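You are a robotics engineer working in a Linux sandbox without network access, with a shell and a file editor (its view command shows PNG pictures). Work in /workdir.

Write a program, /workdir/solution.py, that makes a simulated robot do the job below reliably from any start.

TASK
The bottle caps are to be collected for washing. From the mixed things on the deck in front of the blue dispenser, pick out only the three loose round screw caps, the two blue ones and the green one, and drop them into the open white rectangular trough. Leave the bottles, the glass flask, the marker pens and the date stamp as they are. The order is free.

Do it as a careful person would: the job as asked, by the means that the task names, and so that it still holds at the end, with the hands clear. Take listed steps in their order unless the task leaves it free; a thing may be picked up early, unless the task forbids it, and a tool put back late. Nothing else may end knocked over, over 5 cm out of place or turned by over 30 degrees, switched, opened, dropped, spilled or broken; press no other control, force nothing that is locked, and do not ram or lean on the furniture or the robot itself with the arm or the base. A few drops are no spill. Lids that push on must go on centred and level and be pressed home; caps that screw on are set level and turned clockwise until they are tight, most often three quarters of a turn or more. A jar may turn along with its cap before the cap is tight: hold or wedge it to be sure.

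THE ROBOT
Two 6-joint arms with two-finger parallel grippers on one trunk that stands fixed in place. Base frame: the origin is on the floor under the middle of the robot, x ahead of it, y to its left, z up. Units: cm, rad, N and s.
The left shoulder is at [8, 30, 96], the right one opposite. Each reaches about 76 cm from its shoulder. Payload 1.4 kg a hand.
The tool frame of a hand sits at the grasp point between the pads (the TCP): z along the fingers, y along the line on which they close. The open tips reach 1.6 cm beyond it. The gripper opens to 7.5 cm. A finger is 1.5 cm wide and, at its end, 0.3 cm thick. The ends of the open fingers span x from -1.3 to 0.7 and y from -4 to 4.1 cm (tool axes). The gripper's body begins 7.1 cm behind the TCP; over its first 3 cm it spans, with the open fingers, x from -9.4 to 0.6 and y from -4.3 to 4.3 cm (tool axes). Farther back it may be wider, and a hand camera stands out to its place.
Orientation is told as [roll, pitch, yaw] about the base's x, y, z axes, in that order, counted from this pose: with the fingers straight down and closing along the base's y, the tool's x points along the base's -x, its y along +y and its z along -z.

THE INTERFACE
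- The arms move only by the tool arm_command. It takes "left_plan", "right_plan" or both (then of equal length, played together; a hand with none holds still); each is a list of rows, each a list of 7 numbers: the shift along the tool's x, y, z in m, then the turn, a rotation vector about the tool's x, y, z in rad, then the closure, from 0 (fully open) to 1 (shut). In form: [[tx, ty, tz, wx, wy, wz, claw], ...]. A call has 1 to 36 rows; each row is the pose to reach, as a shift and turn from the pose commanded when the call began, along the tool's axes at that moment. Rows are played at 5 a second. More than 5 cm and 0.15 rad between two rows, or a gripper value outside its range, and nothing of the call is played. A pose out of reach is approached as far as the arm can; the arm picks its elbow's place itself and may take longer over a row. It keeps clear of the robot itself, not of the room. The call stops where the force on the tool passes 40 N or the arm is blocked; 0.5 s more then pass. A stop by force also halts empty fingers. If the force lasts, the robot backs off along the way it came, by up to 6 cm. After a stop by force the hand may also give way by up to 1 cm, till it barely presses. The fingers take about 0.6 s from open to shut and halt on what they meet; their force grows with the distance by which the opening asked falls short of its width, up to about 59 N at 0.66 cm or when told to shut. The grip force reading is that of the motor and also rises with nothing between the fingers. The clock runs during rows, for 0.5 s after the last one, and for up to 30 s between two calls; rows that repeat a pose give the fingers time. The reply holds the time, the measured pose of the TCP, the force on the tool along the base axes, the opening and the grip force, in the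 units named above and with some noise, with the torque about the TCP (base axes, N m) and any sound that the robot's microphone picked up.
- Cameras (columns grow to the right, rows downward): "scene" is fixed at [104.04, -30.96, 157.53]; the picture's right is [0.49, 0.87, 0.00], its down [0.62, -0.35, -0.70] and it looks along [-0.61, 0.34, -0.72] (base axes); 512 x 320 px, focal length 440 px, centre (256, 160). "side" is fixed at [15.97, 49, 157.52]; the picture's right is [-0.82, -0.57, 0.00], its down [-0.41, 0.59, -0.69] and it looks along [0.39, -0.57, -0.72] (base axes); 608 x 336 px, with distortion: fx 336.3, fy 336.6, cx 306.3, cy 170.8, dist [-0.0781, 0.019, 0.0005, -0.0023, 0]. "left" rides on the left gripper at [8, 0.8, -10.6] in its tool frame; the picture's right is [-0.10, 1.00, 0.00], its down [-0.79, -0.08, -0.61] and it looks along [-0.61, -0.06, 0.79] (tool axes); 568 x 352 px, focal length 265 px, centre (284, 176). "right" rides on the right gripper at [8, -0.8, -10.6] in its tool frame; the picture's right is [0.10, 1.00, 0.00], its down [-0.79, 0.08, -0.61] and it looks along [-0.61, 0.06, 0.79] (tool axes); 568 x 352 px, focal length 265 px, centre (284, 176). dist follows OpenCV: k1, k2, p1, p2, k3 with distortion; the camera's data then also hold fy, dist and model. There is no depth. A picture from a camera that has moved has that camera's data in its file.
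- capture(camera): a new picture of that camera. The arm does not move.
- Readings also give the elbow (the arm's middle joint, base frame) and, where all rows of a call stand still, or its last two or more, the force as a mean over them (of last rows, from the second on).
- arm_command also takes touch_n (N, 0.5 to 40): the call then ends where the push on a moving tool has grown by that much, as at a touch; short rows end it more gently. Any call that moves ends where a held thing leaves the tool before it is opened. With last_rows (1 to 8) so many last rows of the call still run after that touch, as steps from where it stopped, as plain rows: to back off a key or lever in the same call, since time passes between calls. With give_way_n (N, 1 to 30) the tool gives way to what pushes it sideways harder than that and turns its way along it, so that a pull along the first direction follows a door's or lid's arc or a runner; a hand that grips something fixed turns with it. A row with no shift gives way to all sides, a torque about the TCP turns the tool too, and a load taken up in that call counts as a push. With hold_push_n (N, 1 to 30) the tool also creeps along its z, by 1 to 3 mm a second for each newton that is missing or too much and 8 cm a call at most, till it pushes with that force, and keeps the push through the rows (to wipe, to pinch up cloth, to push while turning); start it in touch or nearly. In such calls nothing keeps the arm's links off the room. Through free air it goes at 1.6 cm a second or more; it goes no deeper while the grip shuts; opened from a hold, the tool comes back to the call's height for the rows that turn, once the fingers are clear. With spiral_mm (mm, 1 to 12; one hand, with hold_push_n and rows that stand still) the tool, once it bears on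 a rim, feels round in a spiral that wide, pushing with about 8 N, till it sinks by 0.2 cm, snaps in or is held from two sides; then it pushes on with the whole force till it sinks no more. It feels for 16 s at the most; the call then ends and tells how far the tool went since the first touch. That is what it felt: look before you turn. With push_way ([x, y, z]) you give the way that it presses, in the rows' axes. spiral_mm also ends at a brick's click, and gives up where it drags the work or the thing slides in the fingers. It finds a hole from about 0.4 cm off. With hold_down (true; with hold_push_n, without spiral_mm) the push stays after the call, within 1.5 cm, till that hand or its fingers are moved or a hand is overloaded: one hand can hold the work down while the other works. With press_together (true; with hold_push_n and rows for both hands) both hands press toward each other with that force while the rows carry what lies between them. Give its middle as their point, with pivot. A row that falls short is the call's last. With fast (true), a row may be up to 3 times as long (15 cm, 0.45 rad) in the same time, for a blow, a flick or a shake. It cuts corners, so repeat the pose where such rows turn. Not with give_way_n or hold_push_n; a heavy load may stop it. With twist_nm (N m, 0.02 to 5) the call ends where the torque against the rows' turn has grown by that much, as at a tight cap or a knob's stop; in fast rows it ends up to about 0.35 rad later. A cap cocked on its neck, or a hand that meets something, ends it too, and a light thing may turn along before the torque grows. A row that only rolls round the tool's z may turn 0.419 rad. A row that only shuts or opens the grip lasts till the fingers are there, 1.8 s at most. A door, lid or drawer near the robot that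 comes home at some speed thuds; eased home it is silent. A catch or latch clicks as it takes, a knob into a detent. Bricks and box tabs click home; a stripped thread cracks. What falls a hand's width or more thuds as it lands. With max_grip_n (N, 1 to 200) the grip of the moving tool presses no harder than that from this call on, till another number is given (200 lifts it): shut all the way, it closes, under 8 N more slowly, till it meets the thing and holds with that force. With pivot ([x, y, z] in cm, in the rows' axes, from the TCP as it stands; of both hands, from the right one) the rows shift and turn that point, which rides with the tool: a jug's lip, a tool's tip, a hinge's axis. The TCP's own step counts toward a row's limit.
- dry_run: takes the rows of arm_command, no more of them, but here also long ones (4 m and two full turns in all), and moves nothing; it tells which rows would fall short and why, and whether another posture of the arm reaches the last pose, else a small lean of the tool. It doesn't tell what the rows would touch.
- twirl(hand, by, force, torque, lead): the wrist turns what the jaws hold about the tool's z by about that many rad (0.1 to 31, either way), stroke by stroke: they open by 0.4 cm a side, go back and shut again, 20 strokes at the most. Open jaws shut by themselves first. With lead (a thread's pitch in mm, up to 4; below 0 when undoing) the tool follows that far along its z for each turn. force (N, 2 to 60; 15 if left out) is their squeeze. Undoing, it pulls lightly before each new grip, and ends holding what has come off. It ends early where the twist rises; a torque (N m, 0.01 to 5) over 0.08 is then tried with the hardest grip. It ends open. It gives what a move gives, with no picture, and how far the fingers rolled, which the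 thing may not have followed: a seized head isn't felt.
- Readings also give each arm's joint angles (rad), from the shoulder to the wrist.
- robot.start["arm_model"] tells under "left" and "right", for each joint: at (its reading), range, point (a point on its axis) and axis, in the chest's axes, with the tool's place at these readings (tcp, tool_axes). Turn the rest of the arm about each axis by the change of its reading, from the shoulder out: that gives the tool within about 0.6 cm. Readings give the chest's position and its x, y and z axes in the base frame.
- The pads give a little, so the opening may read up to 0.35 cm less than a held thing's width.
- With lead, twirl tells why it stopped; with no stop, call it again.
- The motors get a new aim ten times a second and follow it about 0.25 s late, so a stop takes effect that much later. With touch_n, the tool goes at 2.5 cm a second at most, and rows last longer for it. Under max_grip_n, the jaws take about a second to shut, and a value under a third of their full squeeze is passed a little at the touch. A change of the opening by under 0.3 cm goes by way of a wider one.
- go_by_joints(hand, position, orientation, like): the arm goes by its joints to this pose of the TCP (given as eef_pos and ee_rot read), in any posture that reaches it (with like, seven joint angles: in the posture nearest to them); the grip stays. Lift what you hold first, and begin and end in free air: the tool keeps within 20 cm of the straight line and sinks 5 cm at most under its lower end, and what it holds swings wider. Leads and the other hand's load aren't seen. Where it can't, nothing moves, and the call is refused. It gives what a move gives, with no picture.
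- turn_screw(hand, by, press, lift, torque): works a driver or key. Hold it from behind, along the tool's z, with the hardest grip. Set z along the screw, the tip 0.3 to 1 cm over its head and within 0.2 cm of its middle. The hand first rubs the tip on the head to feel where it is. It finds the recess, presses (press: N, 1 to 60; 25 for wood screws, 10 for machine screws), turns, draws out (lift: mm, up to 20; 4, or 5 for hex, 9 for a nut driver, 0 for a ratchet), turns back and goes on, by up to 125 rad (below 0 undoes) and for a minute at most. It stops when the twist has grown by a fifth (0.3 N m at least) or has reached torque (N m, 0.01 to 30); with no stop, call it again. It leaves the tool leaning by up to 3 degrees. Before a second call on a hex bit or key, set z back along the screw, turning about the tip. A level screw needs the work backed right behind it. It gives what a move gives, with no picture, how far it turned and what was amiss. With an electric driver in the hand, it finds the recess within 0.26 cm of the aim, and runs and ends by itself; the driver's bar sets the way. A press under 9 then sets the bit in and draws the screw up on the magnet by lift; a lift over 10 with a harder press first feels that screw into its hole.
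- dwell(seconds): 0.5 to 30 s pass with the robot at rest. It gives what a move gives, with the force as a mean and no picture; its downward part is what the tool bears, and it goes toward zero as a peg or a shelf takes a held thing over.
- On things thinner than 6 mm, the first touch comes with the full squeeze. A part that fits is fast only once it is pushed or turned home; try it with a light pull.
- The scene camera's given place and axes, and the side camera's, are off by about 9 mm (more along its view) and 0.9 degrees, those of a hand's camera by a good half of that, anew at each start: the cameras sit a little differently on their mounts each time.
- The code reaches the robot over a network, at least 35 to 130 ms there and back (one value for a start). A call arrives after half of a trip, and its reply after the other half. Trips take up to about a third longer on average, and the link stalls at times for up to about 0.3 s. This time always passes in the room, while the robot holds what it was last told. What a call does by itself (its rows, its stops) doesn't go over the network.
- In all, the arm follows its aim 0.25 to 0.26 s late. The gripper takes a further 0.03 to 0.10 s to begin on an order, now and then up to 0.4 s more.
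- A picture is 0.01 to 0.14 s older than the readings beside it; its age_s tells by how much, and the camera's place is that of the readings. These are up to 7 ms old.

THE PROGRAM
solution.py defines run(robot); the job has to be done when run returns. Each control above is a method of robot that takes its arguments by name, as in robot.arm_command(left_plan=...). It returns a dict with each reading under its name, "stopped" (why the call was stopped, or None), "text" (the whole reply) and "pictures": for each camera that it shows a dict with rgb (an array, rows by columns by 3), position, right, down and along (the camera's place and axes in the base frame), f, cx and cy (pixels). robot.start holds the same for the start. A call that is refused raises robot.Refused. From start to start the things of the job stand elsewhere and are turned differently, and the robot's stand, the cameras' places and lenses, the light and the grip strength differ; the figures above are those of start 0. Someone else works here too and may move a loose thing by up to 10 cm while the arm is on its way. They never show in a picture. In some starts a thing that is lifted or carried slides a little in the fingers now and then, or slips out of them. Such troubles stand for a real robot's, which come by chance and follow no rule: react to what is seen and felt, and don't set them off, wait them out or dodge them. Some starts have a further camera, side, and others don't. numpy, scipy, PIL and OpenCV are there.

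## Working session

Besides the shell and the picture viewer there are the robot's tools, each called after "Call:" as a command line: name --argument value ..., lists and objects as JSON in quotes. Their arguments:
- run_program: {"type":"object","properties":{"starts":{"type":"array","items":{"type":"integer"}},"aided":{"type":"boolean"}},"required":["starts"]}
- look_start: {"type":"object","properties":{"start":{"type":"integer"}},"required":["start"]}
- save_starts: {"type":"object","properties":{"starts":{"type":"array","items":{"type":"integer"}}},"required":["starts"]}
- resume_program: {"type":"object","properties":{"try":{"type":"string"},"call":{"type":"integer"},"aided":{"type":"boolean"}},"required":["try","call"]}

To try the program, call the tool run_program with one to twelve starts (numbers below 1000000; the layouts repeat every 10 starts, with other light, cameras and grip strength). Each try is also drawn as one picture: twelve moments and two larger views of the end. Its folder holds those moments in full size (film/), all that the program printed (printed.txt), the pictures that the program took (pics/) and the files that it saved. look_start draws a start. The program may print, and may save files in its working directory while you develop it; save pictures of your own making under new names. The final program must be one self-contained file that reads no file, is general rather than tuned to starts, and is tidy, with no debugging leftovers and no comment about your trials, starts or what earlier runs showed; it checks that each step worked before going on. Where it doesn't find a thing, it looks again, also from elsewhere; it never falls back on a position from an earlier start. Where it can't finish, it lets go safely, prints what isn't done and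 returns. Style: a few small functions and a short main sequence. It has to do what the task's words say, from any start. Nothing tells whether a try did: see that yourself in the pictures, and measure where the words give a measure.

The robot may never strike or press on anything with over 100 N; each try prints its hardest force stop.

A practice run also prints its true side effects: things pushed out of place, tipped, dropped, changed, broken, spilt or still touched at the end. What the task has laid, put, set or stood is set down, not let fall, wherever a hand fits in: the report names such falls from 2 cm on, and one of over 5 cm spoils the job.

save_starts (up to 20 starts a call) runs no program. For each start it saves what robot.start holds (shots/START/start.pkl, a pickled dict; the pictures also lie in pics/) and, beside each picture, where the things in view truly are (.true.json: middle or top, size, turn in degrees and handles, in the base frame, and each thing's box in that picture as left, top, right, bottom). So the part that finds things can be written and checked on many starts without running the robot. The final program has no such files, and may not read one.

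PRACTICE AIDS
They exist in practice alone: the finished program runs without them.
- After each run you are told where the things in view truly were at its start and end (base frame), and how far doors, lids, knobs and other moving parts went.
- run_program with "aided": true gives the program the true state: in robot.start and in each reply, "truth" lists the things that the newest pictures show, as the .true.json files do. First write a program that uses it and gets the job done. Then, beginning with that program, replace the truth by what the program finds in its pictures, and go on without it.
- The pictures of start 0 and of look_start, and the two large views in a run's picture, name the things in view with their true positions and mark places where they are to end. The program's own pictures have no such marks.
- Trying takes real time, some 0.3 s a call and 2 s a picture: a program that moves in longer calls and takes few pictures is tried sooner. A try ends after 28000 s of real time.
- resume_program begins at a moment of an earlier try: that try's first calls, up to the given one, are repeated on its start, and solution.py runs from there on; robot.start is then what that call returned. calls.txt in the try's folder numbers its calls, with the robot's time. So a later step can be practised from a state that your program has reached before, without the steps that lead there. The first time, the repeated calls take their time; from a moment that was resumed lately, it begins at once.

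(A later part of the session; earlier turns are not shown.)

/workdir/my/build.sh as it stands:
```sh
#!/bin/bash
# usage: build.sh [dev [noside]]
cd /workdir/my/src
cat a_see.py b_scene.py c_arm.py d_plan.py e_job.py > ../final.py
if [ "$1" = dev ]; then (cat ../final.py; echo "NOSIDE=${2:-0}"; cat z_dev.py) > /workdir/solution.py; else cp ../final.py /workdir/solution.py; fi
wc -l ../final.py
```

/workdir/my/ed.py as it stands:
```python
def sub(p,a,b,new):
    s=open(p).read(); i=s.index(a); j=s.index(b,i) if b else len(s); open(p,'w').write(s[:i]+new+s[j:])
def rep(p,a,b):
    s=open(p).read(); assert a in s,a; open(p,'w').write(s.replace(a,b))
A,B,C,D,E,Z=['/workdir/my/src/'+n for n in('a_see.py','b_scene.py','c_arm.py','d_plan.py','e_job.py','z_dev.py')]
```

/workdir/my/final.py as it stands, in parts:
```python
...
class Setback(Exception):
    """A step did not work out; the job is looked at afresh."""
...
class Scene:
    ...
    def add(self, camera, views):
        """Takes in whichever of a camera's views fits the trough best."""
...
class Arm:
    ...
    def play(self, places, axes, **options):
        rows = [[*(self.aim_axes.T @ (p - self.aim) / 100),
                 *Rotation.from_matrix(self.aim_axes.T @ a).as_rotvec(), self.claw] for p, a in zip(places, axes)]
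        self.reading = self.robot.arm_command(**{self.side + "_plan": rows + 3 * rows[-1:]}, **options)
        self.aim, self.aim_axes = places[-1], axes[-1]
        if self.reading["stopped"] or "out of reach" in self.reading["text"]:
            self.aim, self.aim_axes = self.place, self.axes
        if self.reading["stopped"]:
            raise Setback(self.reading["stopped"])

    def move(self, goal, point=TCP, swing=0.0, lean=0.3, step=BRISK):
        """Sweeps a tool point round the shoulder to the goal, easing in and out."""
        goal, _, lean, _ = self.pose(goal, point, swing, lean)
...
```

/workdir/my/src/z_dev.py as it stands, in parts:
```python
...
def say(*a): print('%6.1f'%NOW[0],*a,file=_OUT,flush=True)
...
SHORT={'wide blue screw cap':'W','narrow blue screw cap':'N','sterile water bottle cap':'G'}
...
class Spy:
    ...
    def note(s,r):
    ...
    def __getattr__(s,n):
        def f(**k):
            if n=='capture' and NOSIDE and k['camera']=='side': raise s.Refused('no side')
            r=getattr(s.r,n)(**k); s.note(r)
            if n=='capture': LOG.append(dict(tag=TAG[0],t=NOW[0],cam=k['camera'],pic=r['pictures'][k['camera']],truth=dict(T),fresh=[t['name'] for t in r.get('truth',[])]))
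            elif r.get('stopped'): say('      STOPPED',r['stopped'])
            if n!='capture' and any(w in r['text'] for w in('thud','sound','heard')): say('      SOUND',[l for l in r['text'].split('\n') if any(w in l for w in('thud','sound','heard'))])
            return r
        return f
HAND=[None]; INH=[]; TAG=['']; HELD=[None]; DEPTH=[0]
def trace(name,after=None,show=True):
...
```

Call:
run_program --starts '[29,38,39,40,41,42,43,44,45,46,47,48]'

```text
start 29: the program ran to its end; ended at 167 s after 102 calls; force stops 0; side effects: none; picture: runs/018_start29/film.png
truly, at the start (base frame, cm): wide blue screw cap middle [63.0, 6.0, 87.0], turned 0.0 degrees; white reagent trough middle [68.7, -6.0, 88.0], turned 34.0 degrees; narrow blue screw cap middle [57.0, -4.0, 87.0], turned 0.0 degrees; sterile water bottle cap middle [68.0, -23.0, 86.8], turned 0.0 degrees; blue marker pen middle [57.0, -39.8, 86.9], turned 10.0 degrees; blue marker cap middle [57.9, -44.9, 86.9], turned 10.0 degrees; blue bottle middle [64.4, 17.1, 94.6], turned 123.0 degrees; black marker cap middle [75.2, -21.6, 86.9], turned 20.0 degrees; black marker pen middle [77.0, -26.5, 86.9], turned 20.0 degrees; small blue-capped bottle middle [78.1, 36.8, 90.6], turned -101.0 degrees; tall glass flask middle [82.8, 22.7, 98.5], turned 0.0 degrees; date stamp middle [81.0, -14.0, 90.2], turned 0.0 degrees
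truly, at the end (base frame, cm): wide blue screw cap middle [66.6, -8.7, 87.4], turned -11.0 degrees; white reagent trough middle [68.7, -6.0, 88.0], turned 34.0 degrees; narrow blue screw cap middle [67.8, -4.4, 88.5], turned -57.0 degrees; sterile water bottle cap middle [71.7, -4.6, 87.2], turned 15.0 degrees; blue marker pen middle [57.0, -39.8, 86.9], turned 10.0 degrees; blue marker cap middle [57.9, -44.9, 86.9], turned 10.0 degrees; blue bottle middle [64.4, 17.1, 94.6], turned 123.0 degrees; black marker cap middle [75.2, -21.6, 86.9], turned 20.0 degrees; black marker pen middle [77.0, -26.5, 86.9], turned 20.0 degrees
truly, parts that move: dispenser plate carrier slides from 0 (shut) to 148 (open) mm: 0 at the start, 0 to 0 on the way, 0 at the end; blue pump cover turns from 0 (shut) to 95 (open) degrees: -0 at the start, -0 to -0 on the way, -0 at the end
All three caps lie in the trough.

start 38: the program ran to its end; ended at 177 s after 109 calls; force stops 0; side effects: none; picture: runs/018_start38/film.png
truly, at the start (base frame, cm): wide blue screw cap middle [63.0, 11.0, 87.0], turned 0.0 degrees; white reagent trough middle [68.3, -4.3, 88.0], turned -75.0 degrees; narrow blue screw cap middle [57.0, 1.0, 87.0], turned 0.0 degrees; sterile water bottle cap middle [68.0, -18.0, 86.8], turned 0.0 degrees; blue marker pen middle [57.0, -34.8, 86.9], turned 10.0 degrees; blue marker cap middle [57.9, -39.9, 86.9], turned 10.0 degrees; blue bottle middle [70.4, 22.4, 94.6], turned 89.0 degrees; black marker cap middle [75.2, -16.6, 86.9], turned 20.0 degrees; black marker pen middle [77.0, -21.5, 86.9], turned 20.0 degrees; tall glass flask middle [82.8, 27.7, 98.5], turned 0.0 degrees
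truly, at the end (base frame, cm): wide blue screw cap middle [67.5, -1.8, 87.4], turned -9.0 degrees; white reagent trough middle [68.3, -4.3, 88.0], turned -75.0 degrees; narrow blue screw cap middle [67.7, -7.9, 87.4], turned -12.0 degrees; sterile water bottle cap middle [70.4, -4.9, 88.3], turned -63.0 degrees; blue marker pen middle [57.0, -34.8, 86.9], turned 10.0 degrees; blue marker cap middle [57.9, -39.9, 86.9], turned 10.0 degrees; blue bottle middle [70.4, 22.4, 94.6], turned 89.0 degrees; black marker cap middle [75.2, -16.6, 86.9], turned 20.0 degrees
truly, parts that move: dispenser plate carrier slides from 0 (shut) to 148 (open) mm: 0 at the start, 0 to 0 on the way, 0 at the end; blue pump cover turns from 0 (shut) to 95 (open) degrees: -0 at the start, -0 to -0 on the way, -0 at the end
All three caps lie in the trough.

start 39: the program ran to its end; ended at 161 s after 105 calls; force stops 0; side effects: none; picture: runs/018_start39/film.png
truly, at the start (base frame, cm): wide blue screw cap middle [63.0, 6.0, 87.0], turned 0.0 degrees; white reagent trough middle [68.7, -6.0, 88.0], turned 34.0 degrees; narrow blue screw cap middle [57.0, -4.0, 87.0], turned 0.0 degrees; sterile water bottle cap middle [68.0, -23.0, 86.8], turned 0.0 degrees; blue marker pen middle [57.0, -39.8, 86.9], turned 10.0 degrees; blue bottle middle [64.4, 17.1, 94.6], turned 123.0 degrees; black marker cap middle [75.2, -21.6, 86.9], turned 20.0 degrees; black marker pen middle [77.0, -26.5, 86.9], turned 20.0 degrees; small blue-capped bottle middle [78.1, 36.8, 90.6], turned -101.0 degrees; tall glass flask middle [82.8, 22.7, 98.5], turned 0.0 degrees; date stamp middle [81.0, -14.0, 90.2], turned 0.0 degrees
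truly, at the end (base frame, cm): wide blue screw cap middle [66.8, -8.3, 87.4], turned -13.0 degrees; white reagent trough middle [68.7, -6.0, 88.0], turned 34.0 degrees; narrow blue screw cap middle [69.4, -3.5, 87.4], turned -4.0 degrees; sterile water bottle cap middle [72.7, -6.0, 88.4], turned 25.0 degrees; blue marker pen middle [57.0, -39.8, 86.9], turned 10.0 degrees; blue marker cap middle [57.9, -44.9, 86.9], turned 10.0 degrees; blue bottle middle [64.4, 17.1, 94.6], turned 123.0 degrees; black marker cap middle [75.2, -21.6, 86.9], turned 20.0 degrees; black marker pen middle [77.0, -26.5, 86.9], turned 20.0 degrees
truly, parts that move: dispenser plate carrier slides from 0 (shut) to 148 (open) mm: 0 at the start, 0 to 0 on the way, 0 at the end; blue pump cover turns from 0 (shut) to 95 (open) degrees: -0 at the start, -0 to -0 on the way, -0 at the end
All three caps lie in the trough.

start 40: the program ran to its end; ended at 163 s after 104 calls; force stops 0; side effects: none; picture: runs/018_start40/film.png
truly, at the start (base frame, cm): wide blue screw cap middle [63.0, 11.0, 87.0], turned 0.0 degrees; white reagent trough middle [66.7, -4.6, 88.0], turned -101.0 degrees; narrow blue screw cap middle [57.0, 1.0, 87.0], turned 0.0 degrees; sterile water bottle cap middle [68.0, -18.0, 86.8], turned 0.0 degrees; blue marker pen middle [57.0, -34.8, 86.9], turned 10.0 degrees; blue marker cap middle [57.9, -39.9, 86.9], turned 10.0 degrees; blue bottle middle [67.0, 25.4, 94.6], turned -99.0 degrees; black marker cap middle [75.2, -16.6, 86.9], turned 20.0 degrees; black marker pen middle [77.0, -21.5, 86.9], turned 20.0 degrees; tall glass flask middle [82.8, 27.7, 98.5], turned 0.0 degrees
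truly, at the end (base frame, cm): wide blue screw cap middle [68.2, -1.4, 87.4], turned 162.0 degrees; white reagent trough middle [67.0, -4.7, 88.0], turned -101.0 degrees; narrow blue screw cap middle [64.6, -7.9, 87.4], turned -10.0 degrees; sterile water bottle cap middle [67.2, -5.9, 88.2], turned 4.0 degrees; blue marker pen middle [57.0, -34.8, 86.9], turned 10.0 degrees; blue marker cap middle [57.9, -39.9, 86.9], turned 10.0 degrees; blue bottle middle [67.0, 25.4, 94.6], turned -99.0 degrees; black marker cap middle [75.2, -16.6, 86.9], turned 20.0 degrees
truly, parts that move: dispenser plate carrier slides from 0 (shut) to 148 (open) mm: 0 at the start, 0 to 0 on the way, 0 at the end; blue pump cover turns from 0 (shut) to 95 (open) degrees: -0 at the start, -0 to -0 on the way, -0 at the end
All three caps lie in the trough.

start 41: the program ran to its end; ended at 172 s after 104 calls; force stops 0; side effects: none; picture: runs/018_start41/film.png
truly, at the start (base frame, cm): wide blue screw cap middle [63.0, 11.0, 87.0], turned 0.0 degrees; white reagent trough middle [69.2, -6.5, 88.0], turned -162.0 degrees; narrow blue screw cap middle [57.0, 1.0, 87.0], turned 0.0 degrees; sterile water bottle cap middle [68.0, -18.0, 86.8], turned 0.0 degrees; blue marker pen middle [57.0, -34.8, 86.9], turned 10.0 degrees; blue marker cap middle [57.9, -39.9, 86.9], turned 10.0 degrees; blue bottle middle [71.4, 22.1, 94.6], turned 168.0 degrees; small blue-capped bottle middle [75.0, 42.6, 90.6], turned 127.0 degrees; black marker cap middle [75.2, -16.6, 86.9], turned 20.0 degrees; black marker pen middle [77.0, -21.5, 86.9], turned 20.0 degrees; tall glass flask middle [82.8, 27.7, 98.5], turned 0.0 degrees
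truly, at the end (base frame, cm): wide blue screw cap middle [67.3, -7.2, 87.4], turned -19.0 degrees; white reagent trough middle [69.2, -6.5, 88.0], turned -162.0 degrees; narrow blue screw cap middle [72.4, -6.5, 87.4], turned -8.0 degrees; sterile water bottle cap middle [70.1, -5.5, 89.2], turned 10.0 degrees; blue marker pen middle [57.0, -34.8, 86.9], turned 10.0 degrees; blue marker cap middle [57.9, -39.9, 86.9], turned 10.0 degrees; blue bottle middle [71.4, 22.1, 94.6], turned 168.0 degrees; small blue-capped bottle middle [75.0, 42.6, 90.6], turned 127.0 degrees; black marker cap middle [75.2, -16.6, 86.9], turned 20.0 degrees
truly, parts that move: dispenser plate carrier slides from 0 (shut) to 148 (open) mm: 0 at the start, 0 to 0 on the way, 0 at the end; blue pump cover turns from 0 (shut) to 95 (open) degrees: -0 at the start, -0 to -0 on the way, -0 at the end
All three caps lie in the trough.

start 42: the program ran to its end; ended at 167 s after 102 calls; force stops 0; side effects: none; picture: runs/018_start42/film.png
truly, at the start (base frame, cm): wide blue screw cap middle [63.0, 11.0, 87.0], turned 0.0 degrees; white reagent trough middle [69.2, -4.2, 88.0], turned 108.0 degrees; narrow blue screw cap middle [57.0, 1.0, 87.0], turned 0.0 degrees; sterile water bottle cap middle [68.0, -18.0, 86.8], turned 0.0 degrees; blue marker pen middle [57.0, -34.8, 86.9], turned 10.0 degrees; blue marker cap middle [57.9, -39.9, 86.9], turned 10.0 degrees; blue bottle middle [63.6, 28.1, 94.6], turned -33.0 degrees; small blue-capped bottle middle [74.8, 39.6, 90.6], turned 53.0 degrees; black marker cap middle [75.2, -16.6, 86.9], turned 20.0 degrees; black marker pen middle [77.0, -21.5, 86.9], turned 20.0 degrees; tall glass flask middle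 [82.8, 27.7, 98.5], turned 0.0 degrees
truly, at the end (base frame, cm): wide blue screw cap middle [68.0, -1.9, 87.4], turned -8.0 degrees; white reagent trough middle [69.2, -4.2, 88.0], turned 109.0 degrees; narrow blue screw cap middle [68.6, -7.7, 87.4], turned -12.0 degrees; sterile water bottle cap middle [71.5, -3.8, 88.3], turned -76.0 degrees; blue marker pen middle [57.0, -34.8, 86.9], turned 10.0 degrees; blue marker cap middle [57.9, -39.9, 86.9], turned 10.0 degrees; blue bottle middle [63.6, 28.1, 94.6], turned -33.0 degrees; small blue-capped bottle middle [74.8, 39.6, 90.6], turned 53.0 degrees; black marker cap middle [75.2, -16.6, 86.9], turned 20.0 degrees
truly, parts that move: dispenser plate carrier slides from 0 (shut) to 148 (open) mm: 0 at the start, 0 to 0 on the way, 0 at the end; blue pump cover turns from 0 (shut) to 95 (open) degrees: -0 at the start, -0 to -0 on the way, -0 at the end
All three caps lie in the trough.

start 43: the program ran to its end; ended at 181 s after 112 calls; force stops 0; side effects: none; picture: runs/018_start43/film.png
truly, at the start (base frame, cm): wide blue screw cap middle [68.0, 16.0, 87.0], turned 0.0 degrees; white reagent trough middle [73.2, 0.6, 88.0], turned -156.0 degrees; narrow blue screw cap middle [62.0, 6.0, 87.0], turned 0.0 degrees; sterile water bottle cap middle [73.0, -13.0, 86.8], turned 0.0 degrees; blue marker pen middle [62.0, -29.8, 86.9], turned 10.0 degrees; blue marker cap middle [62.9, -34.9, 86.9], turned 10.0 degrees; blue bottle middle [71.1, 24.4, 94.6], turned 176.0 degrees; black marker pen middle [82.0, -16.5, 86.9], turned 20.0 degrees; black marker cap middle [80.2, -11.6, 86.9], turned 20.0 degrees
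truly, at the end (base frame, cm): wide blue screw cap middle [70.1, 0.2, 87.4], turned -56.0 degrees; white reagent trough middle [73.2, 0.6, 88.0], turned -156.0 degrees; narrow blue screw cap middle [74.2, 2.9, 87.4], turned 0.0 degrees; sterile water bottle cap middle [75.0, -1.4, 88.3], turned 9.0 degrees; blue marker pen middle [62.0, -29.8, 86.9], turned 10.0 degrees; blue marker cap middle [62.9, -34.9, 86.9], turned 10.0 degrees; blue bottle middle [71.1, 24.4, 94.6], turned 176.0 degrees
truly, parts that move: dispenser plate carrier slides from 0 (shut) to 148 (open) mm: 0 at the start, 0 to 0 on the way, 0 at the end; blue pump cover turns from 0 (shut) to 95 (open) degrees: -0 at the start, -0 to -0 on the way, -0 at the end
All three caps lie in the trough.

start 44: the program ran to its end; ended at 236 s after 141 calls; force stops 0; side effects: none; picture: runs/018_start44/film.png
truly, at the start (base frame, cm): wide blue screw cap middle [68.0, 6.0, 87.0], turned 0.0 degrees; white reagent trough middle [71.8, -11.1, 88.0], turned 81.0 degrees; narrow blue screw cap middle [62.0, -4.0, 87.0], turned 0.0 degrees; sterile water bottle cap middle [73.0, -23.0, 86.8], turned 0.0 degrees; blue marker pen middle [62.0, -39.8, 86.9], turned 10.0 degrees; blue marker cap middle [62.9, -44.9, 86.9], turned 10.0 degrees; blue bottle middle [71.1, 18.4, 94.6], turned 94.0 degrees; black marker cap middle [80.2, -21.6, 86.9], turned 20.0 degrees; black marker pen middle [82.0, -26.5, 86.9], turned 20.0 degrees
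truly, at the end (base frame, cm): wide blue screw cap middle [71.3, -13.7, 87.4], turned -15.0 degrees; white reagent trough middle [71.8, -11.1, 88.0], turned 81.0 degrees; narrow blue screw cap middle [71.7, -7.7, 87.4], turned -8.0 degrees; sterile water bottle cap middle [73.5, -11.3, 88.4], turned 11.0 degrees; blue marker pen middle [62.0, -39.8, 86.9], turned 10.0 degrees; blue marker cap middle [62.9, -44.9, 86.9], turned 10.0 degrees; blue bottle middle [71.1, 18.4, 94.6], turned 94.0 degrees
truly, parts that move: dispenser plate carrier slides from 0 (shut) to 148 (open) mm: 0 at the start, 0 to 0 on the way, 0 at the end; blue pump cover turns from 0 (shut) to 95 (open) degrees: -0 at the start, -0 to -0 on the way, -0 at the end
Setting the wide blue cap down: the left hand can't get at the trough well
All three caps lie in the trough.

start 45: the program ran to its end; ended at 170 s after 109 calls; force stops 0; side effects: none; picture: runs/018_start45/film.png
truly, at the start (base frame, cm): wide blue screw cap middle [63.0, 16.0, 87.0], turned 0.0 degrees; white reagent trough middle [68.4, 3.2, 88.0], turned 0.0 degrees; narrow blue screw cap middle [57.0, 6.0, 87.0], turned 0.0 degrees; sterile water bottle cap middle [68.0, -13.0, 86.8], turned 0.0 degrees; blue marker pen middle [57.0, -29.8, 86.9], turned 10.0 degrees; blue marker cap middle [57.9, -34.9, 86.9], turned 10.0 degrees; blue bottle middle [70.0, 25.1, 94.6], turned 36.0 degrees; small blue-capped bottle middle [72.8, 46.2, 90.6], turned -12.0 degrees; black marker pen middle [77.0, -16.5, 86.9], turned 20.0 degrees; black marker cap middle [75.2, -11.6, 86.9], turned 20.0 degrees; tall glass flask middle [82.8, 32.7, 98.5], turned 0.0 degrees; clear microplate middle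 [78.5, -45.0, 101.7], turned 0.0 degrees
truly, at the end (base frame, cm): wide blue screw cap middle [70.5, 4.7, 87.4], turned -175.0 degrees; white reagent trough middle [68.4, 3.2, 88.0], turned 0.0 degrees; narrow blue screw cap middle [64.6, 4.4, 87.4], turned 2.0 degrees; sterile water bottle cap middle [68.0, 1.4, 88.3], turned 60.0 degrees; blue marker pen middle [57.0, -29.8, 86.9], turned 10.0 degrees; blue marker cap middle [57.9, -34.9, 86.9], turned 10.0 degrees; blue bottle middle [70.0, 25.1, 94.6], turned 36.0 degrees; small blue-capped bottle middle [72.8, 46.2, 90.6], turned -12.0 degrees
truly, parts that move: dispenser plate carrier slides from 0 (shut) to 148 (open) mm: 0 at the start, 0 to 0 on the way, 0 at the end; blue pump cover turns from 0 (shut) to 95 (open) degrees: -0 at the start, -0 to -0 on the way, -0 at the end
All three caps lie in the trough.

start 46: the program ran to its end; ended at 226 s after 137 calls; force stops 0; side effects: none; picture: runs/018_start46/film.png
truly, at the start (base frame, cm): wide blue screw cap middle [68.0, 11.0, 87.0], turned 0.0 degrees; white reagent trough middle [73.2, -4.1, 88.0], turned -119.0 degrees; narrow blue screw cap middle [62.0, 1.0, 87.0], turned 0.0 degrees; sterile water bottle cap middle [73.0, -18.0, 86.8], turned 0.0 degrees; blue marker pen middle [62.0, -34.8, 86.9], turned 10.0 degrees; blue marker cap middle [62.9, -39.9, 86.9], turned 10.0 degrees; blue bottle middle [74.1, 28.7, 94.6], turned 82.0 degrees; black marker cap middle [80.2, -16.6, 86.9], turned 20.0 degrees; black marker pen middle [82.0, -21.5, 86.9], turned 20.0 degrees
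truly, at the end (base frame, cm): wide blue screw cap middle [70.5, -6.4, 87.4], turned -11.0 degrees; white reagent trough middle [73.2, -4.1, 88.0], turned -119.0 degrees; narrow blue screw cap middle [73.8, -0.4, 87.4], turned 4.0 degrees; sterile water bottle cap middle [75.3, -4.1, 88.3], turned -64.0 degrees; blue marker pen middle [62.0, -34.8, 86.9], turned 10.0 degrees; blue marker cap middle [62.9, -39.9, 86.9], turned 10.0 degrees; blue bottle middle [74.1, 28.7, 94.6], turned 82.0 degrees
truly, parts that move: dispenser plate carrier slides from 0 (shut) to 148 (open) mm: 0 at the start, 0 to 0 on the way, 0 at the end; blue pump cover turns from 0 (shut) to 95 (open) degrees: -0 at the start, -0 to -0 on the way, -0 at the end
Setting the wide blue cap down: the left hand can't get at the trough well
All three caps lie in the trough.

start 47: the program ran to its end; ended at 213 s after 135 calls; force stops 0; side effects: none; picture: runs/018_start47/film.png
truly, at the start (base frame, cm): wide blue screw cap middle [68.0, 6.0, 87.0], turned 0.0 degrees; white reagent trough middle [74.0, -6.8, 88.0], turned -150.0 degrees; narrow blue screw cap middle [62.0, -4.0, 87.0], turned 0.0 degrees; sterile water bottle cap middle [73.0, -23.0, 86.8], turned 0.0 degrees; blue marker pen middle [62.0, -39.8, 86.9], turned 10.0 degrees; blue marker cap middle [62.9, -44.9, 86.9], turned 10.0 degrees; blue bottle middle [75.2, 23.6, 94.6], turned 155.0 degrees; small blue-capped bottle middle [80.9, 34.6, 90.6], turned 127.0 degrees; black marker cap middle [80.2, -21.6, 86.9], turned 20.0 degrees; black marker pen middle [82.0, -26.5, 86.9], turned 20.0 degrees
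truly, at the end (base frame, cm): wide blue screw cap middle [71.1, -7.2, 87.4], turned -15.0 degrees; white reagent trough middle [74.0, -6.8, 88.0], turned -150.0 degrees; narrow blue screw cap middle [75.7, -4.2, 87.4], turned -7.0 degrees; sterile water bottle cap middle [77.2, -7.6, 88.5], turned -176.0 degrees; blue marker pen middle [62.0, -39.8, 86.9], turned 10.0 degrees; blue marker cap middle [62.9, -44.9, 86.9], turned 10.0 degrees; blue bottle middle [75.2, 23.6, 94.6], turned 155.0 degrees
truly, parts that move: dispenser plate carrier slides from 0 (shut) to 148 (open) mm: 0 at the start, 0 to 0 on the way, 0 at the end; blue pump cover turns from 0 (shut) to 95 (open) degrees: -0 at the start, -0 to -0 on the way, -0 at the end
Setting the wide blue cap down: the left hand can't get at the trough well
All three caps lie in the trough.

start 48: the program ran to its end; ended at 167 s after 101 calls; force stops 0; side effects: none; picture: runs/018_start48/film.png
truly, at the start (base frame, cm): wide blue screw cap middle [63.0, 11.0, 87.0], turned 0.0 degrees; white reagent trough middle [68.3, -4.3, 88.0], turned -75.0 degrees; narrow blue screw cap middle [57.0, 1.0, 87.0], turned 0.0 degrees; sterile water bottle cap middle [68.0, -18.0, 86.8], turned 0.0 degrees; blue marker pen middle [57.0, -34.8, 86.9], turned 10.0 degrees; blue marker cap middle [57.9, -39.9, 86.9], turned 10.0 degrees; blue bottle middle [70.4, 22.4, 94.6], turned 89.0 degrees; black marker cap middle [75.2, -16.6, 86.9], turned 20.0 degrees; black marker pen middle [77.0, -21.5, 86.9], turned 20.0 degrees; tall glass flask middle [82.8, 27.7, 98.5], turned 0.0 degrees
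truly, at the end (base frame, cm): wide blue screw cap middle [66.5, -1.4, 87.4], turned -12.0 degrees; white reagent trough middle [68.3, -4.3, 88.0], turned -75.0 degrees; narrow blue screw cap middle [67.4, -7.7, 87.4], turned -12.0 degrees; sterile water bottle cap middle [70.3, -3.3, 88.4], turned -70.0 degrees; blue marker pen middle [57.0, -34.8, 86.9], turned 10.0 degrees; blue marker cap middle [57.9, -39.9, 86.9], turned 10.0 degrees; blue bottle middle [70.4, 22.4, 94.6], turned 89.0 degrees; black marker cap middle [75.2, -16.6, 86.9], turned 20.0 degrees
truly, parts that move: dispenser plate carrier slides from 0 (shut) to 148 (open) mm: 0 at the start, 0 to 0 on the way, 0 at the end; blue pump cover turns from 0 (shut) to 95 (open) degrees: -0 at the start, -0 to -0 on the way, -0 at the end
All three caps lie in the trough.
```

```bash
cd /workdir && cat > /tmp/e3.py <<'E'
import sys; sys.path.insert(0,'/workdir/my')
from ed import *
rep(C,'''            raise Setback(self.reading["stopped"])
''','''            raise Setback(self.reading["stopped"])
        if self.claw == 1 and self.opening < 1:
            raise Setback(f"the {self.side} hand is empty")
''')
rep(Z,'''            r=getattr(s.r,n)(**k); s.note(r)
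''','''            if n=='arm_command' and SLIP: maybe_slip(k)
            r=getattr(s.r,n)(**k); s.note(r)
''')
rep(Z,'HAND=[None];','''SLIPPED=set(); RNG=np.random.default_rng()
def maybe_slip(k):
    rows=k.get('left_plan') or k.get('right_plan')
    if HELD[0] and HELD[0] not in SLIPPED and TAG[0] in('pick_up','sight_trough') and rows[0][6]==1 and len(rows)>8 and RNG.random()<0.5:
        i=RNG.integers(0,len(rows)-6); w={'W':4.6,'N':4.2,'G':3.8}[SHORT[HELD[0]]]
        for r in rows[i:i+5]: r[6]=1-(w+0.6)/7.5
        SLIPPED.add(HELD[0]); say('      SLIP',SHORT[HELD[0]],TAG[0],i,len(rows))
HAND=[None];''')
s=open('/workdir/my/build.sh').read().replace('echo "NOSIDE=${2:-0}"','echo "NOSIDE=${2:-0}; SLIP=${3:-0}"'); open('/workdir/my/build.sh','w').write(s)
E
python3 /tmp/e3.py && my/build.sh dev 0 1
```

```text
832 ../final.py
```

Call:
run_program --starts '[50,51,52,53,54,55,56,57]' --aided true

```text
start 50: the program ran to its end; ended at 291 s after 184 calls; force stops 0; side effects: none; picture: runs/019_start50/film.png
truly, at the start (base frame, cm): wide blue screw cap middle [63.0, 11.0, 87.0], turned 0.0 degrees; white reagent trough middle [66.7, -4.6, 88.0], turned -101.0 degrees; narrow blue screw cap middle [57.0, 1.0, 87.0], turned 0.0 degrees; sterile water bottle cap middle [68.0, -18.0, 86.8], turned 0.0 degrees; blue marker pen middle [57.0, -34.8, 86.9], turned 10.0 degrees; blue marker cap middle [57.9, -39.9, 86.9], turned 10.0 degrees; blue bottle middle [67.0, 25.4, 94.6], turned -99.0 degrees; black marker cap middle [75.2, -16.6, 86.9], turned 20.0 degrees; black marker pen middle [77.0, -21.5, 86.9], turned 20.0 degrees; tall glass flask middle [82.8, 27.7, 98.5], turned 0.0 degrees
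truly, at the end (base frame, cm): wide blue screw cap middle [66.1, -6.6, 87.4], turned -20.0 degrees; white reagent trough middle [66.3, -4.4, 88.0], turned -99.0 degrees; narrow blue screw cap middle [65.8, -0.8, 87.4], turned 3.0 degrees; sterile water bottle cap middle [67.1, -3.9, 89.2], turned 12.0 degrees; blue marker pen middle [57.0, -34.8, 86.9], turned 10.0 degrees; blue marker cap middle [57.9, -39.9, 86.9], turned 10.0 degrees; blue bottle middle [67.0, 25.4, 94.6], turned -99.0 degrees; black marker cap middle [75.2, -16.6, 86.9], turned 20.0 degrees
truly, parts that move: dispenser plate carrier slides from 0 (shut) to 148 (open) mm: 0 at the start, 0 to 0 on the way, 0 at the end; blue pump cover turns from 0 (shut) to 95 (open) degrees: -0 at the start, -0 to -0 on the way, -0 at the end
Trying again: the left hand is empty
Trying again: the right hand is empty
Trying again: the right hand is empty
All three caps lie in the trough.
RESULT ok W[ 2.2   0.15 87.4 ]/0 N[-3.48 -1.06 87.4 ]/0 G[-0.62  0.71 89.2 ]/0

start 51: the program ran to its end; ended at 288 s after 175 calls; force stops 0; side effects: none; picture: runs/019_start51/film.png
truly, at the start (base frame, cm): wide blue screw cap middle [63.0, 11.0, 87.0], turned 0.0 degrees; white reagent trough middle [69.2, -6.5, 88.0], turned -162.0 degrees; narrow blue screw cap middle [57.0, 1.0, 87.0], turned 0.0 degrees; sterile water bottle cap middle [68.0, -18.0, 86.8], turned 0.0 degrees; blue marker pen middle [57.0, -34.8, 86.9], turned 10.0 degrees; blue marker cap middle [57.9, -39.9, 86.9], turned 10.0 degrees; blue bottle middle [71.4, 22.1, 94.6], turned 168.0 degrees; small blue-capped bottle middle [75.0, 42.6, 90.6], turned 127.0 degrees; black marker cap middle [75.2, -16.6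, 86.9], turned 20.0 degrees; black marker pen middle [77.0, -21.5, 86.9], turned 20.0 degrees; tall glass flask middle [82.8, 27.7, 98.5], turned 0.0 degrees
truly, at the end (base frame, cm): wide blue screw cap middle [66.3, -8.5, 87.4], turned -22.0 degrees; white reagent trough middle [69.2, -6.5, 88.0], turned -162.0 degrees; narrow blue screw cap middle [71.0, -4.1, 87.4], turned -2.0 degrees; sterile water bottle cap middle [68.6, -6.8, 89.2], turned 12.0 degrees; blue marker pen middle [57.0, -34.8, 86.9], turned 10.0 degrees; blue marker cap middle [57.9, -39.9, 86.9], turned 10.0 degrees; blue bottle middle [71.4, 22.1, 94.6], turned 168.0 degrees; small blue-capped bottle middle [75.0, 42.6, 90.6], turned 127.0 degrees; black marker cap middle [75.2, -16.6, 86.9], turned 20.0 degrees
truly, parts that move: dispenser plate carrier slides from 0 (shut) to 148 (open) mm: 0 at the start, 0 to 0 on the way, 0 at the end; blue pump cover turns from 0 (shut) to 95 (open) degrees: -0 at the start, -0 to -0 on the way, -0 at the end
Trying again: the left hand is empty
Trying again: the right hand is empty
Trying again: the right hand is empty
All three caps lie in the trough.
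RESULT ok W[ 3.38  1.01 87.4 ]/0 N[-2.45 -1.73 87.4 ]/0 G[ 0.66  0.1  89.2 ]/0

start 52: the program ran to its end; ended at 210 s after 130 calls; force stops 0; side effects: none; picture: runs/019_start52/film.png
truly, at the start (base frame, cm): wide blue screw cap middle [63.0, 11.0, 87.0], turned 0.0 degrees; white reagent trough middle [69.2, -4.2, 88.0], turned 108.0 degrees; narrow blue screw cap middle [57.0, 1.0, 87.0], turned 0.0 degrees; sterile water bottle cap middle [68.0, -18.0, 86.8], turned 0.0 degrees; blue marker pen middle [57.0, -34.8, 86.9], turned 10.0 degrees; blue marker cap middle [57.9, -39.9, 86.9], turned 10.0 degrees; blue bottle middle [63.6, 28.1, 94.6], turned -33.0 degrees; small blue-capped bottle middle [74.8, 39.6, 90.6], turned 53.0 degrees; black marker cap middle [75.2, -16.6, 86.9], turned 20.0 degrees; black marker pen middle [77.0, -21.5, 86.9], turned 20.0 degrees; tall glass flask middle [82.8, 27.7, 98.5], turned 0.0 degrees
truly, at the end (base frame, cm): wide blue screw cap middle [66.6, -1.1, 87.4], turned 2.0 degrees; white reagent trough middle [69.1, -4.2, 88.0], turned 108.0 degrees; narrow blue screw cap middle [68.8, -8.1, 87.4], turned -9.0 degrees; sterile water bottle cap middle [70.0, -4.3, 87.2], turned 11.0 degrees; blue marker pen middle [57.0, -34.8, 86.9], turned 10.0 degrees; blue marker cap middle [57.9, -39.9, 86.9], turned 10.0 degrees; blue bottle middle [63.6, 28.1, 94.6], turned -33.0 degrees; small blue-capped bottle middle [74.8, 39.6, 90.6], turned 53.0 degrees; black marker cap middle [75.2, -16.6, 86.9], turned 20.0 degrees
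truly, parts that move: dispenser plate carrier slides from 0 (shut) to 148 (open) mm: 0 at the start, 0 to 0 on the way, 0 at the end; blue pump cover turns from 0 (shut) to 95 (open) degrees: -0 at the start, -0 to -0 on the way, -0 at the end
Trying again: the right hand is empty
All three caps lie in the trough.
RESULT ok W[ 3.72  1.42 87.4 ]/0 N[-3.62  1.49 87.4 ]/0 G[-0.37 -0.83 87.2 ]/0

start 53: the program ran to its end; ended at 192 s after 122 calls; force stops 1, the hardest at 40 N; side effects: none; picture: runs/019_start53/film.png
truly, at the start (base frame, cm): wide blue screw cap middle [68.0, 16.0, 87.0], turned 0.0 degrees; white reagent trough middle [73.2, 0.6, 88.0], turned -156.0 degrees; narrow blue screw cap middle [62.0, 6.0, 87.0], turned 0.0 degrees; sterile water bottle cap middle [73.0, -13.0, 86.8], turned 0.0 degrees; blue marker pen middle [62.0, -29.8, 86.9], turned 10.0 degrees; blue marker cap middle [62.9, -34.9, 86.9], turned 10.0 degrees; blue bottle middle [71.1, 24.4, 94.6], turned 176.0 degrees; black marker pen middle [82.0, -16.5, 86.9], turned 20.0 degrees; black marker cap middle [80.2, -11.6, 86.9], turned 20.0 degrees
truly, at the end (base frame, cm): wide blue screw cap middle [72.0, -0.7, 87.4], turned -51.0 degrees; white reagent trough middle [73.2, 0.6, 88.0], turned -156.0 degrees; narrow blue screw cap middle [75.1, 3.5, 87.4], turned 23.0 degrees; sterile water bottle cap middle [68.7, 0.8, 88.4], turned 77.0 degrees; blue marker pen middle [62.0, -29.8, 86.9], turned 10.0 degrees; blue marker cap middle [62.9, -34.9, 86.9], turned 10.0 degrees; blue bottle middle [71.1, 24.4, 94.6], turned 176.0 degrees
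truly, parts that move: dispenser plate carrier slides from 0 (shut) to 148 (open) mm: 0 at the start, 0 to 0 on the way, 0 at the end; blue pump cover turns from 0 (shut) to 95 (open) degrees: -0 at the start, -0 to -0 on the way, -0 at the end
Trying again: stopped in row 3 (right hand): the force on the tool passed its limit at 40 N (the readings are from after the stop); the commanded pose is now the measured one
All three caps lie in the trough.
RESULT ok W[ 1.63  0.7  87.4 ]/0 N[-2.92 -1.88 87.4 ]/0 G[ 4.03 -2.01 88.4 ]/108

start 54: the program ran to its end; ended at 360 s after 213 calls; force stops 0; side effects: none; picture: runs/019_start54/film.png
truly, at the start (base frame, cm): wide blue screw cap middle [68.0, 6.0, 87.0], turned 0.0 degrees; white reagent trough middle [71.8, -11.1, 88.0], turned 81.0 degrees; narrow blue screw cap middle [62.0, -4.0, 87.0], turned 0.0 degrees; sterile water bottle cap middle [73.0, -23.0, 86.8], turned 0.0 degrees; blue marker pen middle [62.0, -39.8, 86.9], turned 10.0 degrees; blue marker cap middle [62.9, -44.9, 86.9], turned 10.0 degrees; blue bottle middle [71.1, 18.4, 94.6], turned 94.0 degrees; black marker cap middle [80.2, -21.6, 86.9], turned 20.0 degrees; black marker pen middle [82.0, -26.5, 86.9], turned 20.0 degrees
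truly, at the end (base frame, cm): wide blue screw cap middle [69.5, -14.5, 87.4], turned -24.0 degrees; white reagent trough middle [71.8, -11.1, 88.0], turned 81.0 degrees; narrow blue screw cap middle [72.2, -7.6, 87.4], turned -10.0 degrees; sterile water bottle cap middle [72.2, -11.8, 88.2], turned 0.0 degrees; blue marker pen middle [62.0, -39.8, 86.9], turned 10.0 degrees; blue marker cap middle [62.9, -44.9, 86.9], turned 10.0 degrees; blue bottle middle [71.1, 18.4, 94.6], turned 94.0 degrees
truly, parts that move: dispenser plate carrier slides from 0 (shut) to 148 (open) mm: 0 at the start, 0 to 0 on the way, 0 at the end; blue pump cover turns from 0 (shut) to 95 (open) degrees: -0 at the start, -0 to -0 on the way, -0 at the end
Setting the wide blue cap down: the left hand can't get at the trough well
Trying again: the left hand is empty
Trying again: the right hand is empty
Setting the wide blue cap down: the left hand can't get at the trough well
Trying again: the right hand is empty
All three caps lie in the trough.
RESULT ok W[-3.72  1.74 87.4 ]/0 N[ 3.52  0.15 87.4 ]/0 G[-0.63 -0.5  88.2 ]/37

start 55: the program ran to its end; ended at 280 s after 180 calls; force stops 0; side effects: none; picture: runs/019_start55/film.png
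truly, at the start (base frame, cm): wide blue screw cap middle [63.0, 16.0, 87.0], turned 0.0 degrees; white reagent trough middle [68.4, 3.2, 88.0], turned 0.0 degrees; narrow blue screw cap middle [57.0, 6.0, 87.0], turned 0.0 degrees; sterile water bottle cap middle [68.0, -13.0, 86.8], turned 0.0 degrees; blue marker pen middle [57.0, -29.8, 86.9], turned 10.0 degrees; blue marker cap middle [57.9, -34.9, 86.9], turned 10.0 degrees; blue bottle middle [70.0, 25.1, 94.6], turned 36.0 degrees; small blue-capped bottle middle [72.8, 46.2, 90.6], turned -12.0 degrees; black marker pen middle [77.0, -16.5, 86.9], turned 20.0 degrees; black marker cap middle [75.2, -11.6, 86.9], turned 20.0 degrees; tall glass flask middle [82.8, 32.7, 98.5], turned 0.0 degrees; clear microplate middle [78.5, -45.0, 101.7], turned 0.0 degrees
truly, at the end (base frame, cm): wide blue screw cap middle [68.7, 4.9, 87.4], turned -165.0 degrees; white reagent trough middle [68.4, 3.2, 88.0], turned 0.0 degrees; narrow blue screw cap middle [65.4, 2.1, 87.4], turned -6.0 degrees; sterile water bottle cap middle [72.0, 1.7, 87.2], turned 2.0 degrees; blue marker pen middle [57.0, -29.8, 86.9], turned 10.0 degrees; blue marker cap middle [57.9, -34.9, 86.9], turned 10.0 degrees; blue bottle middle [70.0, 25.1, 94.6], turned 36.0 degrees; small blue-capped bottle middle [72.8, 46.2, 90.6], turned -12.0 degrees
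truly, parts that move: dispenser plate carrier slides from 0 (shut) to 148 (open) mm: 0 at the start, 0 to 0 on the way, 0 at the end; blue pump cover turns from 0 (shut) to 95 (open) degrees: -0 at the start, -0 to -0 on the way, -0 at the end
Trying again: the left hand is empty
Trying again: the left hand is empty
Trying again: the right hand is empty
All three caps lie in the trough.
RESULT ok W[ 0.3  1.7 87.4]/180 N[-3.  -1.1 87.4]/0 G[ 3.6 -1.5 87.2]/0

start 56: the program ran to its end; ended at 342 s after 206 calls; force stops 0; side effects: none; picture: runs/019_start56/film.png
truly, at the start (base frame, cm): wide blue screw cap middle [68.0, 11.0, 87.0], turned 0.0 degrees; white reagent trough middle [73.2, -4.1, 88.0], turned -119.0 degrees; narrow blue screw cap middle [62.0, 1.0, 87.0], turned 0.0 degrees; sterile water bottle cap middle [73.0, -18.0, 86.8], turned 0.0 degrees; blue marker pen middle [62.0, -34.8, 86.9], turned 10.0 degrees; blue marker cap middle [62.9, -39.9, 86.9], turned 10.0 degrees; blue bottle middle [74.1, 28.7, 94.6], turned 82.0 degrees; black marker cap middle [80.2, -16.6, 86.9], turned 20.0 degrees; black marker pen middle [82.0, -21.5, 86.9], turned 20.0 degrees
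truly, at the end (base frame, cm): wide blue screw cap middle [70.1, -6.7, 87.4], turned -21.0 degrees; white reagent trough middle [73.2, -4.1, 88.0], turned -119.0 degrees; narrow blue screw cap middle [74.0, -0.8, 87.4], turned 0.0 degrees; sterile water bottle cap middle [73.6, -5.7, 88.2], turned -12.0 degrees; blue marker pen middle [62.0, -34.8, 86.9], turned 10.0 degrees; blue marker cap middle [62.9, -39.9, 86.9], turned 10.0 degrees; blue bottle middle [74.1, 28.7, 94.6], turned 82.0 degrees
truly, parts that move: dispenser plate carrier slides from 0 (shut) to 148 (open) mm: 0 at the start, 0 to 0 on the way, 0 at the end; blue pump cover turns from 0 (shut) to 95 (open) degrees: -0 at the start, -0 to -0 on the way, -0 at the end
Setting the wide blue cap down: the left hand can't get at the trough well
Trying again: the left hand is empty
Trying again: the right hand is empty
Setting the wide blue cap down: the left hand can't get at the trough well
Trying again: the right hand is empty
All three caps lie in the trough.
RESULT ok W[ 3.78 -1.45 87.4 ]/0 N[-3.27 -0.9  87.4 ]/0 G[ 1.21  1.13 88.2 ]/38

start 57: the program ran to its end; ended at 301 s after 189 calls; force stops 0; side effects: none; picture: runs/019_start57/film.png
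truly, at the start (base frame, cm): wide blue screw cap middle [68.0, 6.0, 87.0], turned 0.0 degrees; white reagent trough middle [74.0, -6.8, 88.0], turned -150.0 degrees; narrow blue screw cap middle [62.0, -4.0, 87.0], turned 0.0 degrees; sterile water bottle cap middle [73.0, -23.0, 86.8], turned 0.0 degrees; blue marker pen middle [62.0, -39.8, 86.9], turned 10.0 degrees; blue marker cap middle [62.9, -44.9, 86.9], turned 10.0 degrees; blue bottle middle [75.2, 23.6, 94.6], turned 155.0 degrees; small blue-capped bottle middle [80.9, 34.6, 90.6], turned 127.0 degrees; black marker cap middle [80.2, -21.6, 86.9], turned 20.0 degrees; black marker pen middle [82.0, -26.5, 86.9], turned 20.0 degrees
truly, at the end (base frame, cm): wide blue screw cap middle [70.3, -7.7, 87.4], turned -22.0 degrees; white reagent trough middle [74.0, -6.8, 88.0], turned -150.0 degrees; narrow blue screw cap middle [76.5, -3.2, 87.4], turned -8.0 degrees; sterile water bottle cap middle [75.1, -7.9, 87.2], turned 11.0 degrees; blue marker pen middle [62.0, -39.8, 86.9], turned 10.0 degrees; blue marker cap middle [62.9, -44.9, 86.9], turned 10.0 degrees; blue bottle middle [75.2, 23.6, 94.6], turned 155.0 degrees
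truly, parts that move: dispenser plate carrier slides from 0 (shut) to 148 (open) mm: 0 at the start, 0 to 0 on the way, 0 at the end; blue pump cover turns from 0 (shut) to 95 (open) degrees: -0 at the start, -0 to -0 on the way, -0 at the end
Setting the wide blue cap down: the left hand can't get at the trough well
Trying again: the right hand is empty
Trying again: the right hand is empty
All three caps lie in the trough.
RESULT ok W[ 3.65 -1.07 87.4 ]/0 N[-3.97 -1.87 87.4 ]/0 G[-0.4  1.5 87.2]/0
```

```bash
cd /workdir/runs && grep -n -B9 -A4 STOPPED 019_start53/dev.txt | cut -c1-300; T=$(grep STOPPED 019_start53/dev.txt | awk '{print $1}'); awk -v t=$T '$1>t-14 && $1<t+8' 019_start53/play.txt | cut -c1-250; grep -h -A0 'TRUE' 019_start5*/dev.txt | grep -o '[WNG]\[[^]]*\]/[0-9]*' | awk -F/ '{print $2}' | sort -n | uniq -c | tr '\n' ' '
```

```text
23-  99.3 release goal [3.35 1.25] 91.5 r 74.8 miss [-0.14 -0.07 -0.25] lean 70 w 4.06 true local [-2.7  -1.64 90.6 ] tilt 23 err [-0.71  0.05 -0.9 ]
24- 111.0 inhand [1.09,0.06,1.37]/0/4.06 [1.19,-0.13,1.37]/2/4.06 [1.17,-0.02,1.35]/1/4.06 [1.2,-0.2,,1.33]/0/4.06 [1.4,-0.3,,1.36]/8/4.06 [1.63,-0.33,1.25]/23/4.06 [1.63,-0.33,1.38]/23/4.06
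25- 111.0 survey  offs {'scene': array([0., 0., 0.]), 'side': array([-1.09,  0.61,  0.  ])} areas [32.75  0.   39.75  0.  ] bottle [70.58 24.72 94.65] sight [('green', array([ 72.65, -12.75]), 1.71)]
26-         TRUE trough [73.2, 0.6, 88.0] -156.0 W[ 1.63  0.7  87.4 ]/0 N[-2.92 -1.88 87.4 ]/0 G[ 5.71 12.34 86.8 ]/0
27- 111.0 choose (green cap@[ 72.65 -12.75  86.85], right) | caps (green cap@[ 72.65 -12.75  86.85]) grasp (2.83, 0.71, 0.00, 0.20) drops (14.29, 14.77)
28- 120.9 sight_cap  err [ 1.19  0.31 -1.1 ] tipmiss [10.54  2.55 -9.53] lean 36 swing 0 mount [-0.69  0.44  0.92] n1 drift 0.04
29- 125.1 sight_cap  err [ 1.    0.13 -0.59] tipmiss [ 4.79  1.02 -4.72] lean 46 swing -0 mount [-0.69  0.44  0.92] n1 drift 0.06
30- 127.9 sight_cap  err [ 0.92  0.05 -0.34] tipmiss [ 1.88  0.34 -2.36] lean 50 swing 0 mount [-0.69  0.44  0.92] n1 drift 0.05
31- 130.3 sight_cap  err [ 0.98  0.1  -0.22] tipmiss [ 0.23  0.01 -0.44] lean 53 swing -0 mount [-0.74  0.43  0.89] n2 drift 0.07
32: 131.6       STOPPED stopped in row 3 (right hand): the force on the tool passed its limit at 40 N (the readings are from after the stop); the commanded pose is now the measured one
33- 131.6 pick_up SETBACK stopped in row 3 (right hand): the force on the tool passed its limit at 40 N (the readings are from after the stop); the commanded pose is now the measured one
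34- 141.6 survey  offs {'scene': array([0., 0., 0.]), 'side': array([-1.09,  0.61,  0.  ])} areas [32.75  0.   39.75  0.  ] bottle [70.59 24.72 94.65] sight [('green', array([ 72.67, -12.77]), 1.7)]
35-         TRUE trough [73.2, 0.6, 88.0] -156.0 W[ 1.63  0.7  87.4 ]/0 N[-2.92 -1.88 87.4 ]/0 G[ 5.71 12.34 86.8 ]/0
36- 141.6 choose (green cap@[ 72.67 -12.77  86.85], right) | caps (green cap@[ 72.67 -12.77  86.85]) grasp (4.79, 0.23, 0.00, 0.80) drops (14.47, 14.96)
 120.9 approach r rows 12 dt 3.6 cmd [20.32  5.23 -0.32] moved [20.85  5.39  0.54] lag [-0.1   0.06 -0.87] rot [-0.   0.8 -0.1] w 5.62 F [-1.8, -1.5, 1.2] q [0.251, 1.007, 0.0, 0.475, 1.018, 1.571, 0.0]
 125.1 pick_up r rows 10 dt 4.2 cmd [ 5.55  1.2  -4.25] moved [ 5.31  1.28 -4.39] lag [ 0.14 -0.02 -0.73] rot [ 0.1  0.2 -0. ] w 5.62 F [-4.0, -1.4, 0.5] q [0.25, 1.079, 0.0, 0.6, 0.658, 1.571, 0.0]
 127.9 pick_up r rows 6 dt 2.8 cmd [ 2.61  0.53 -1.75] moved [ 2.72  0.57 -2.17] lag [ 0.03 -0.06 -0.31] rot [0.1 0.3 0.1] w 5.62 F [-8.1, -1.8, 0.0] q [0.248, 1.199, 0.0, 0.497, 0.569, 1.571, 0.0]
 130.3 pick_up r rows 5 dt 2.4 cmd [ 1.77  0.39 -2.1 ] moved [ 1.63  0.37 -1.85] lag [ 0.17 -0.04 -0.56] rot [0.1 0.  0.1] w 5.62 F [-6.8, -2.3, 0.1] q [0.248, 1.255, 0.0, 0.494, 0.459, 1.571, -0.002]
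 131.6 pick_up r rows 2 dt 1.3 cmd [ 0.13  0.01 -0.27] moved [ 0.45  0.17 -0.01] lag [-0.16 -0.21 -0.81] rot [0.  0.9 0.2] w 5.62 F [-6.4, -1.1, 0.5] q [0.248, 1.257, 0.0, 0.506, 0.421, 1.571, -0.002]
 133.7  r rows 5 dt 2.1 cmd [-0.48 -0.12  7.07] moved [-0.53 -0.2   5.76] lag [0.05 0.08 1.31] rot [ 0.  -0.9  0.1] w 5.62 F [2.5, 1.2, -1.5] q [0.248, 1.155, 0.0, 0.504, 0.483, 1.571, -0.002]
 136.5  r rows 8 dt 2.8 cmd [-11.63  -2.94   0.  ] moved [-11.54  -2.83   0.49] lag [-0.05 -0.04  0.82] rot [ 0.1 -0.3  0.1] w 5.62 F [-0.4, 0.3, -1.8] q [0.248, 0.646, 0.0, 1.279, 0.422, 1.569, -0.003]
    154 0       1 37       1 38       1 108       5 180 
```

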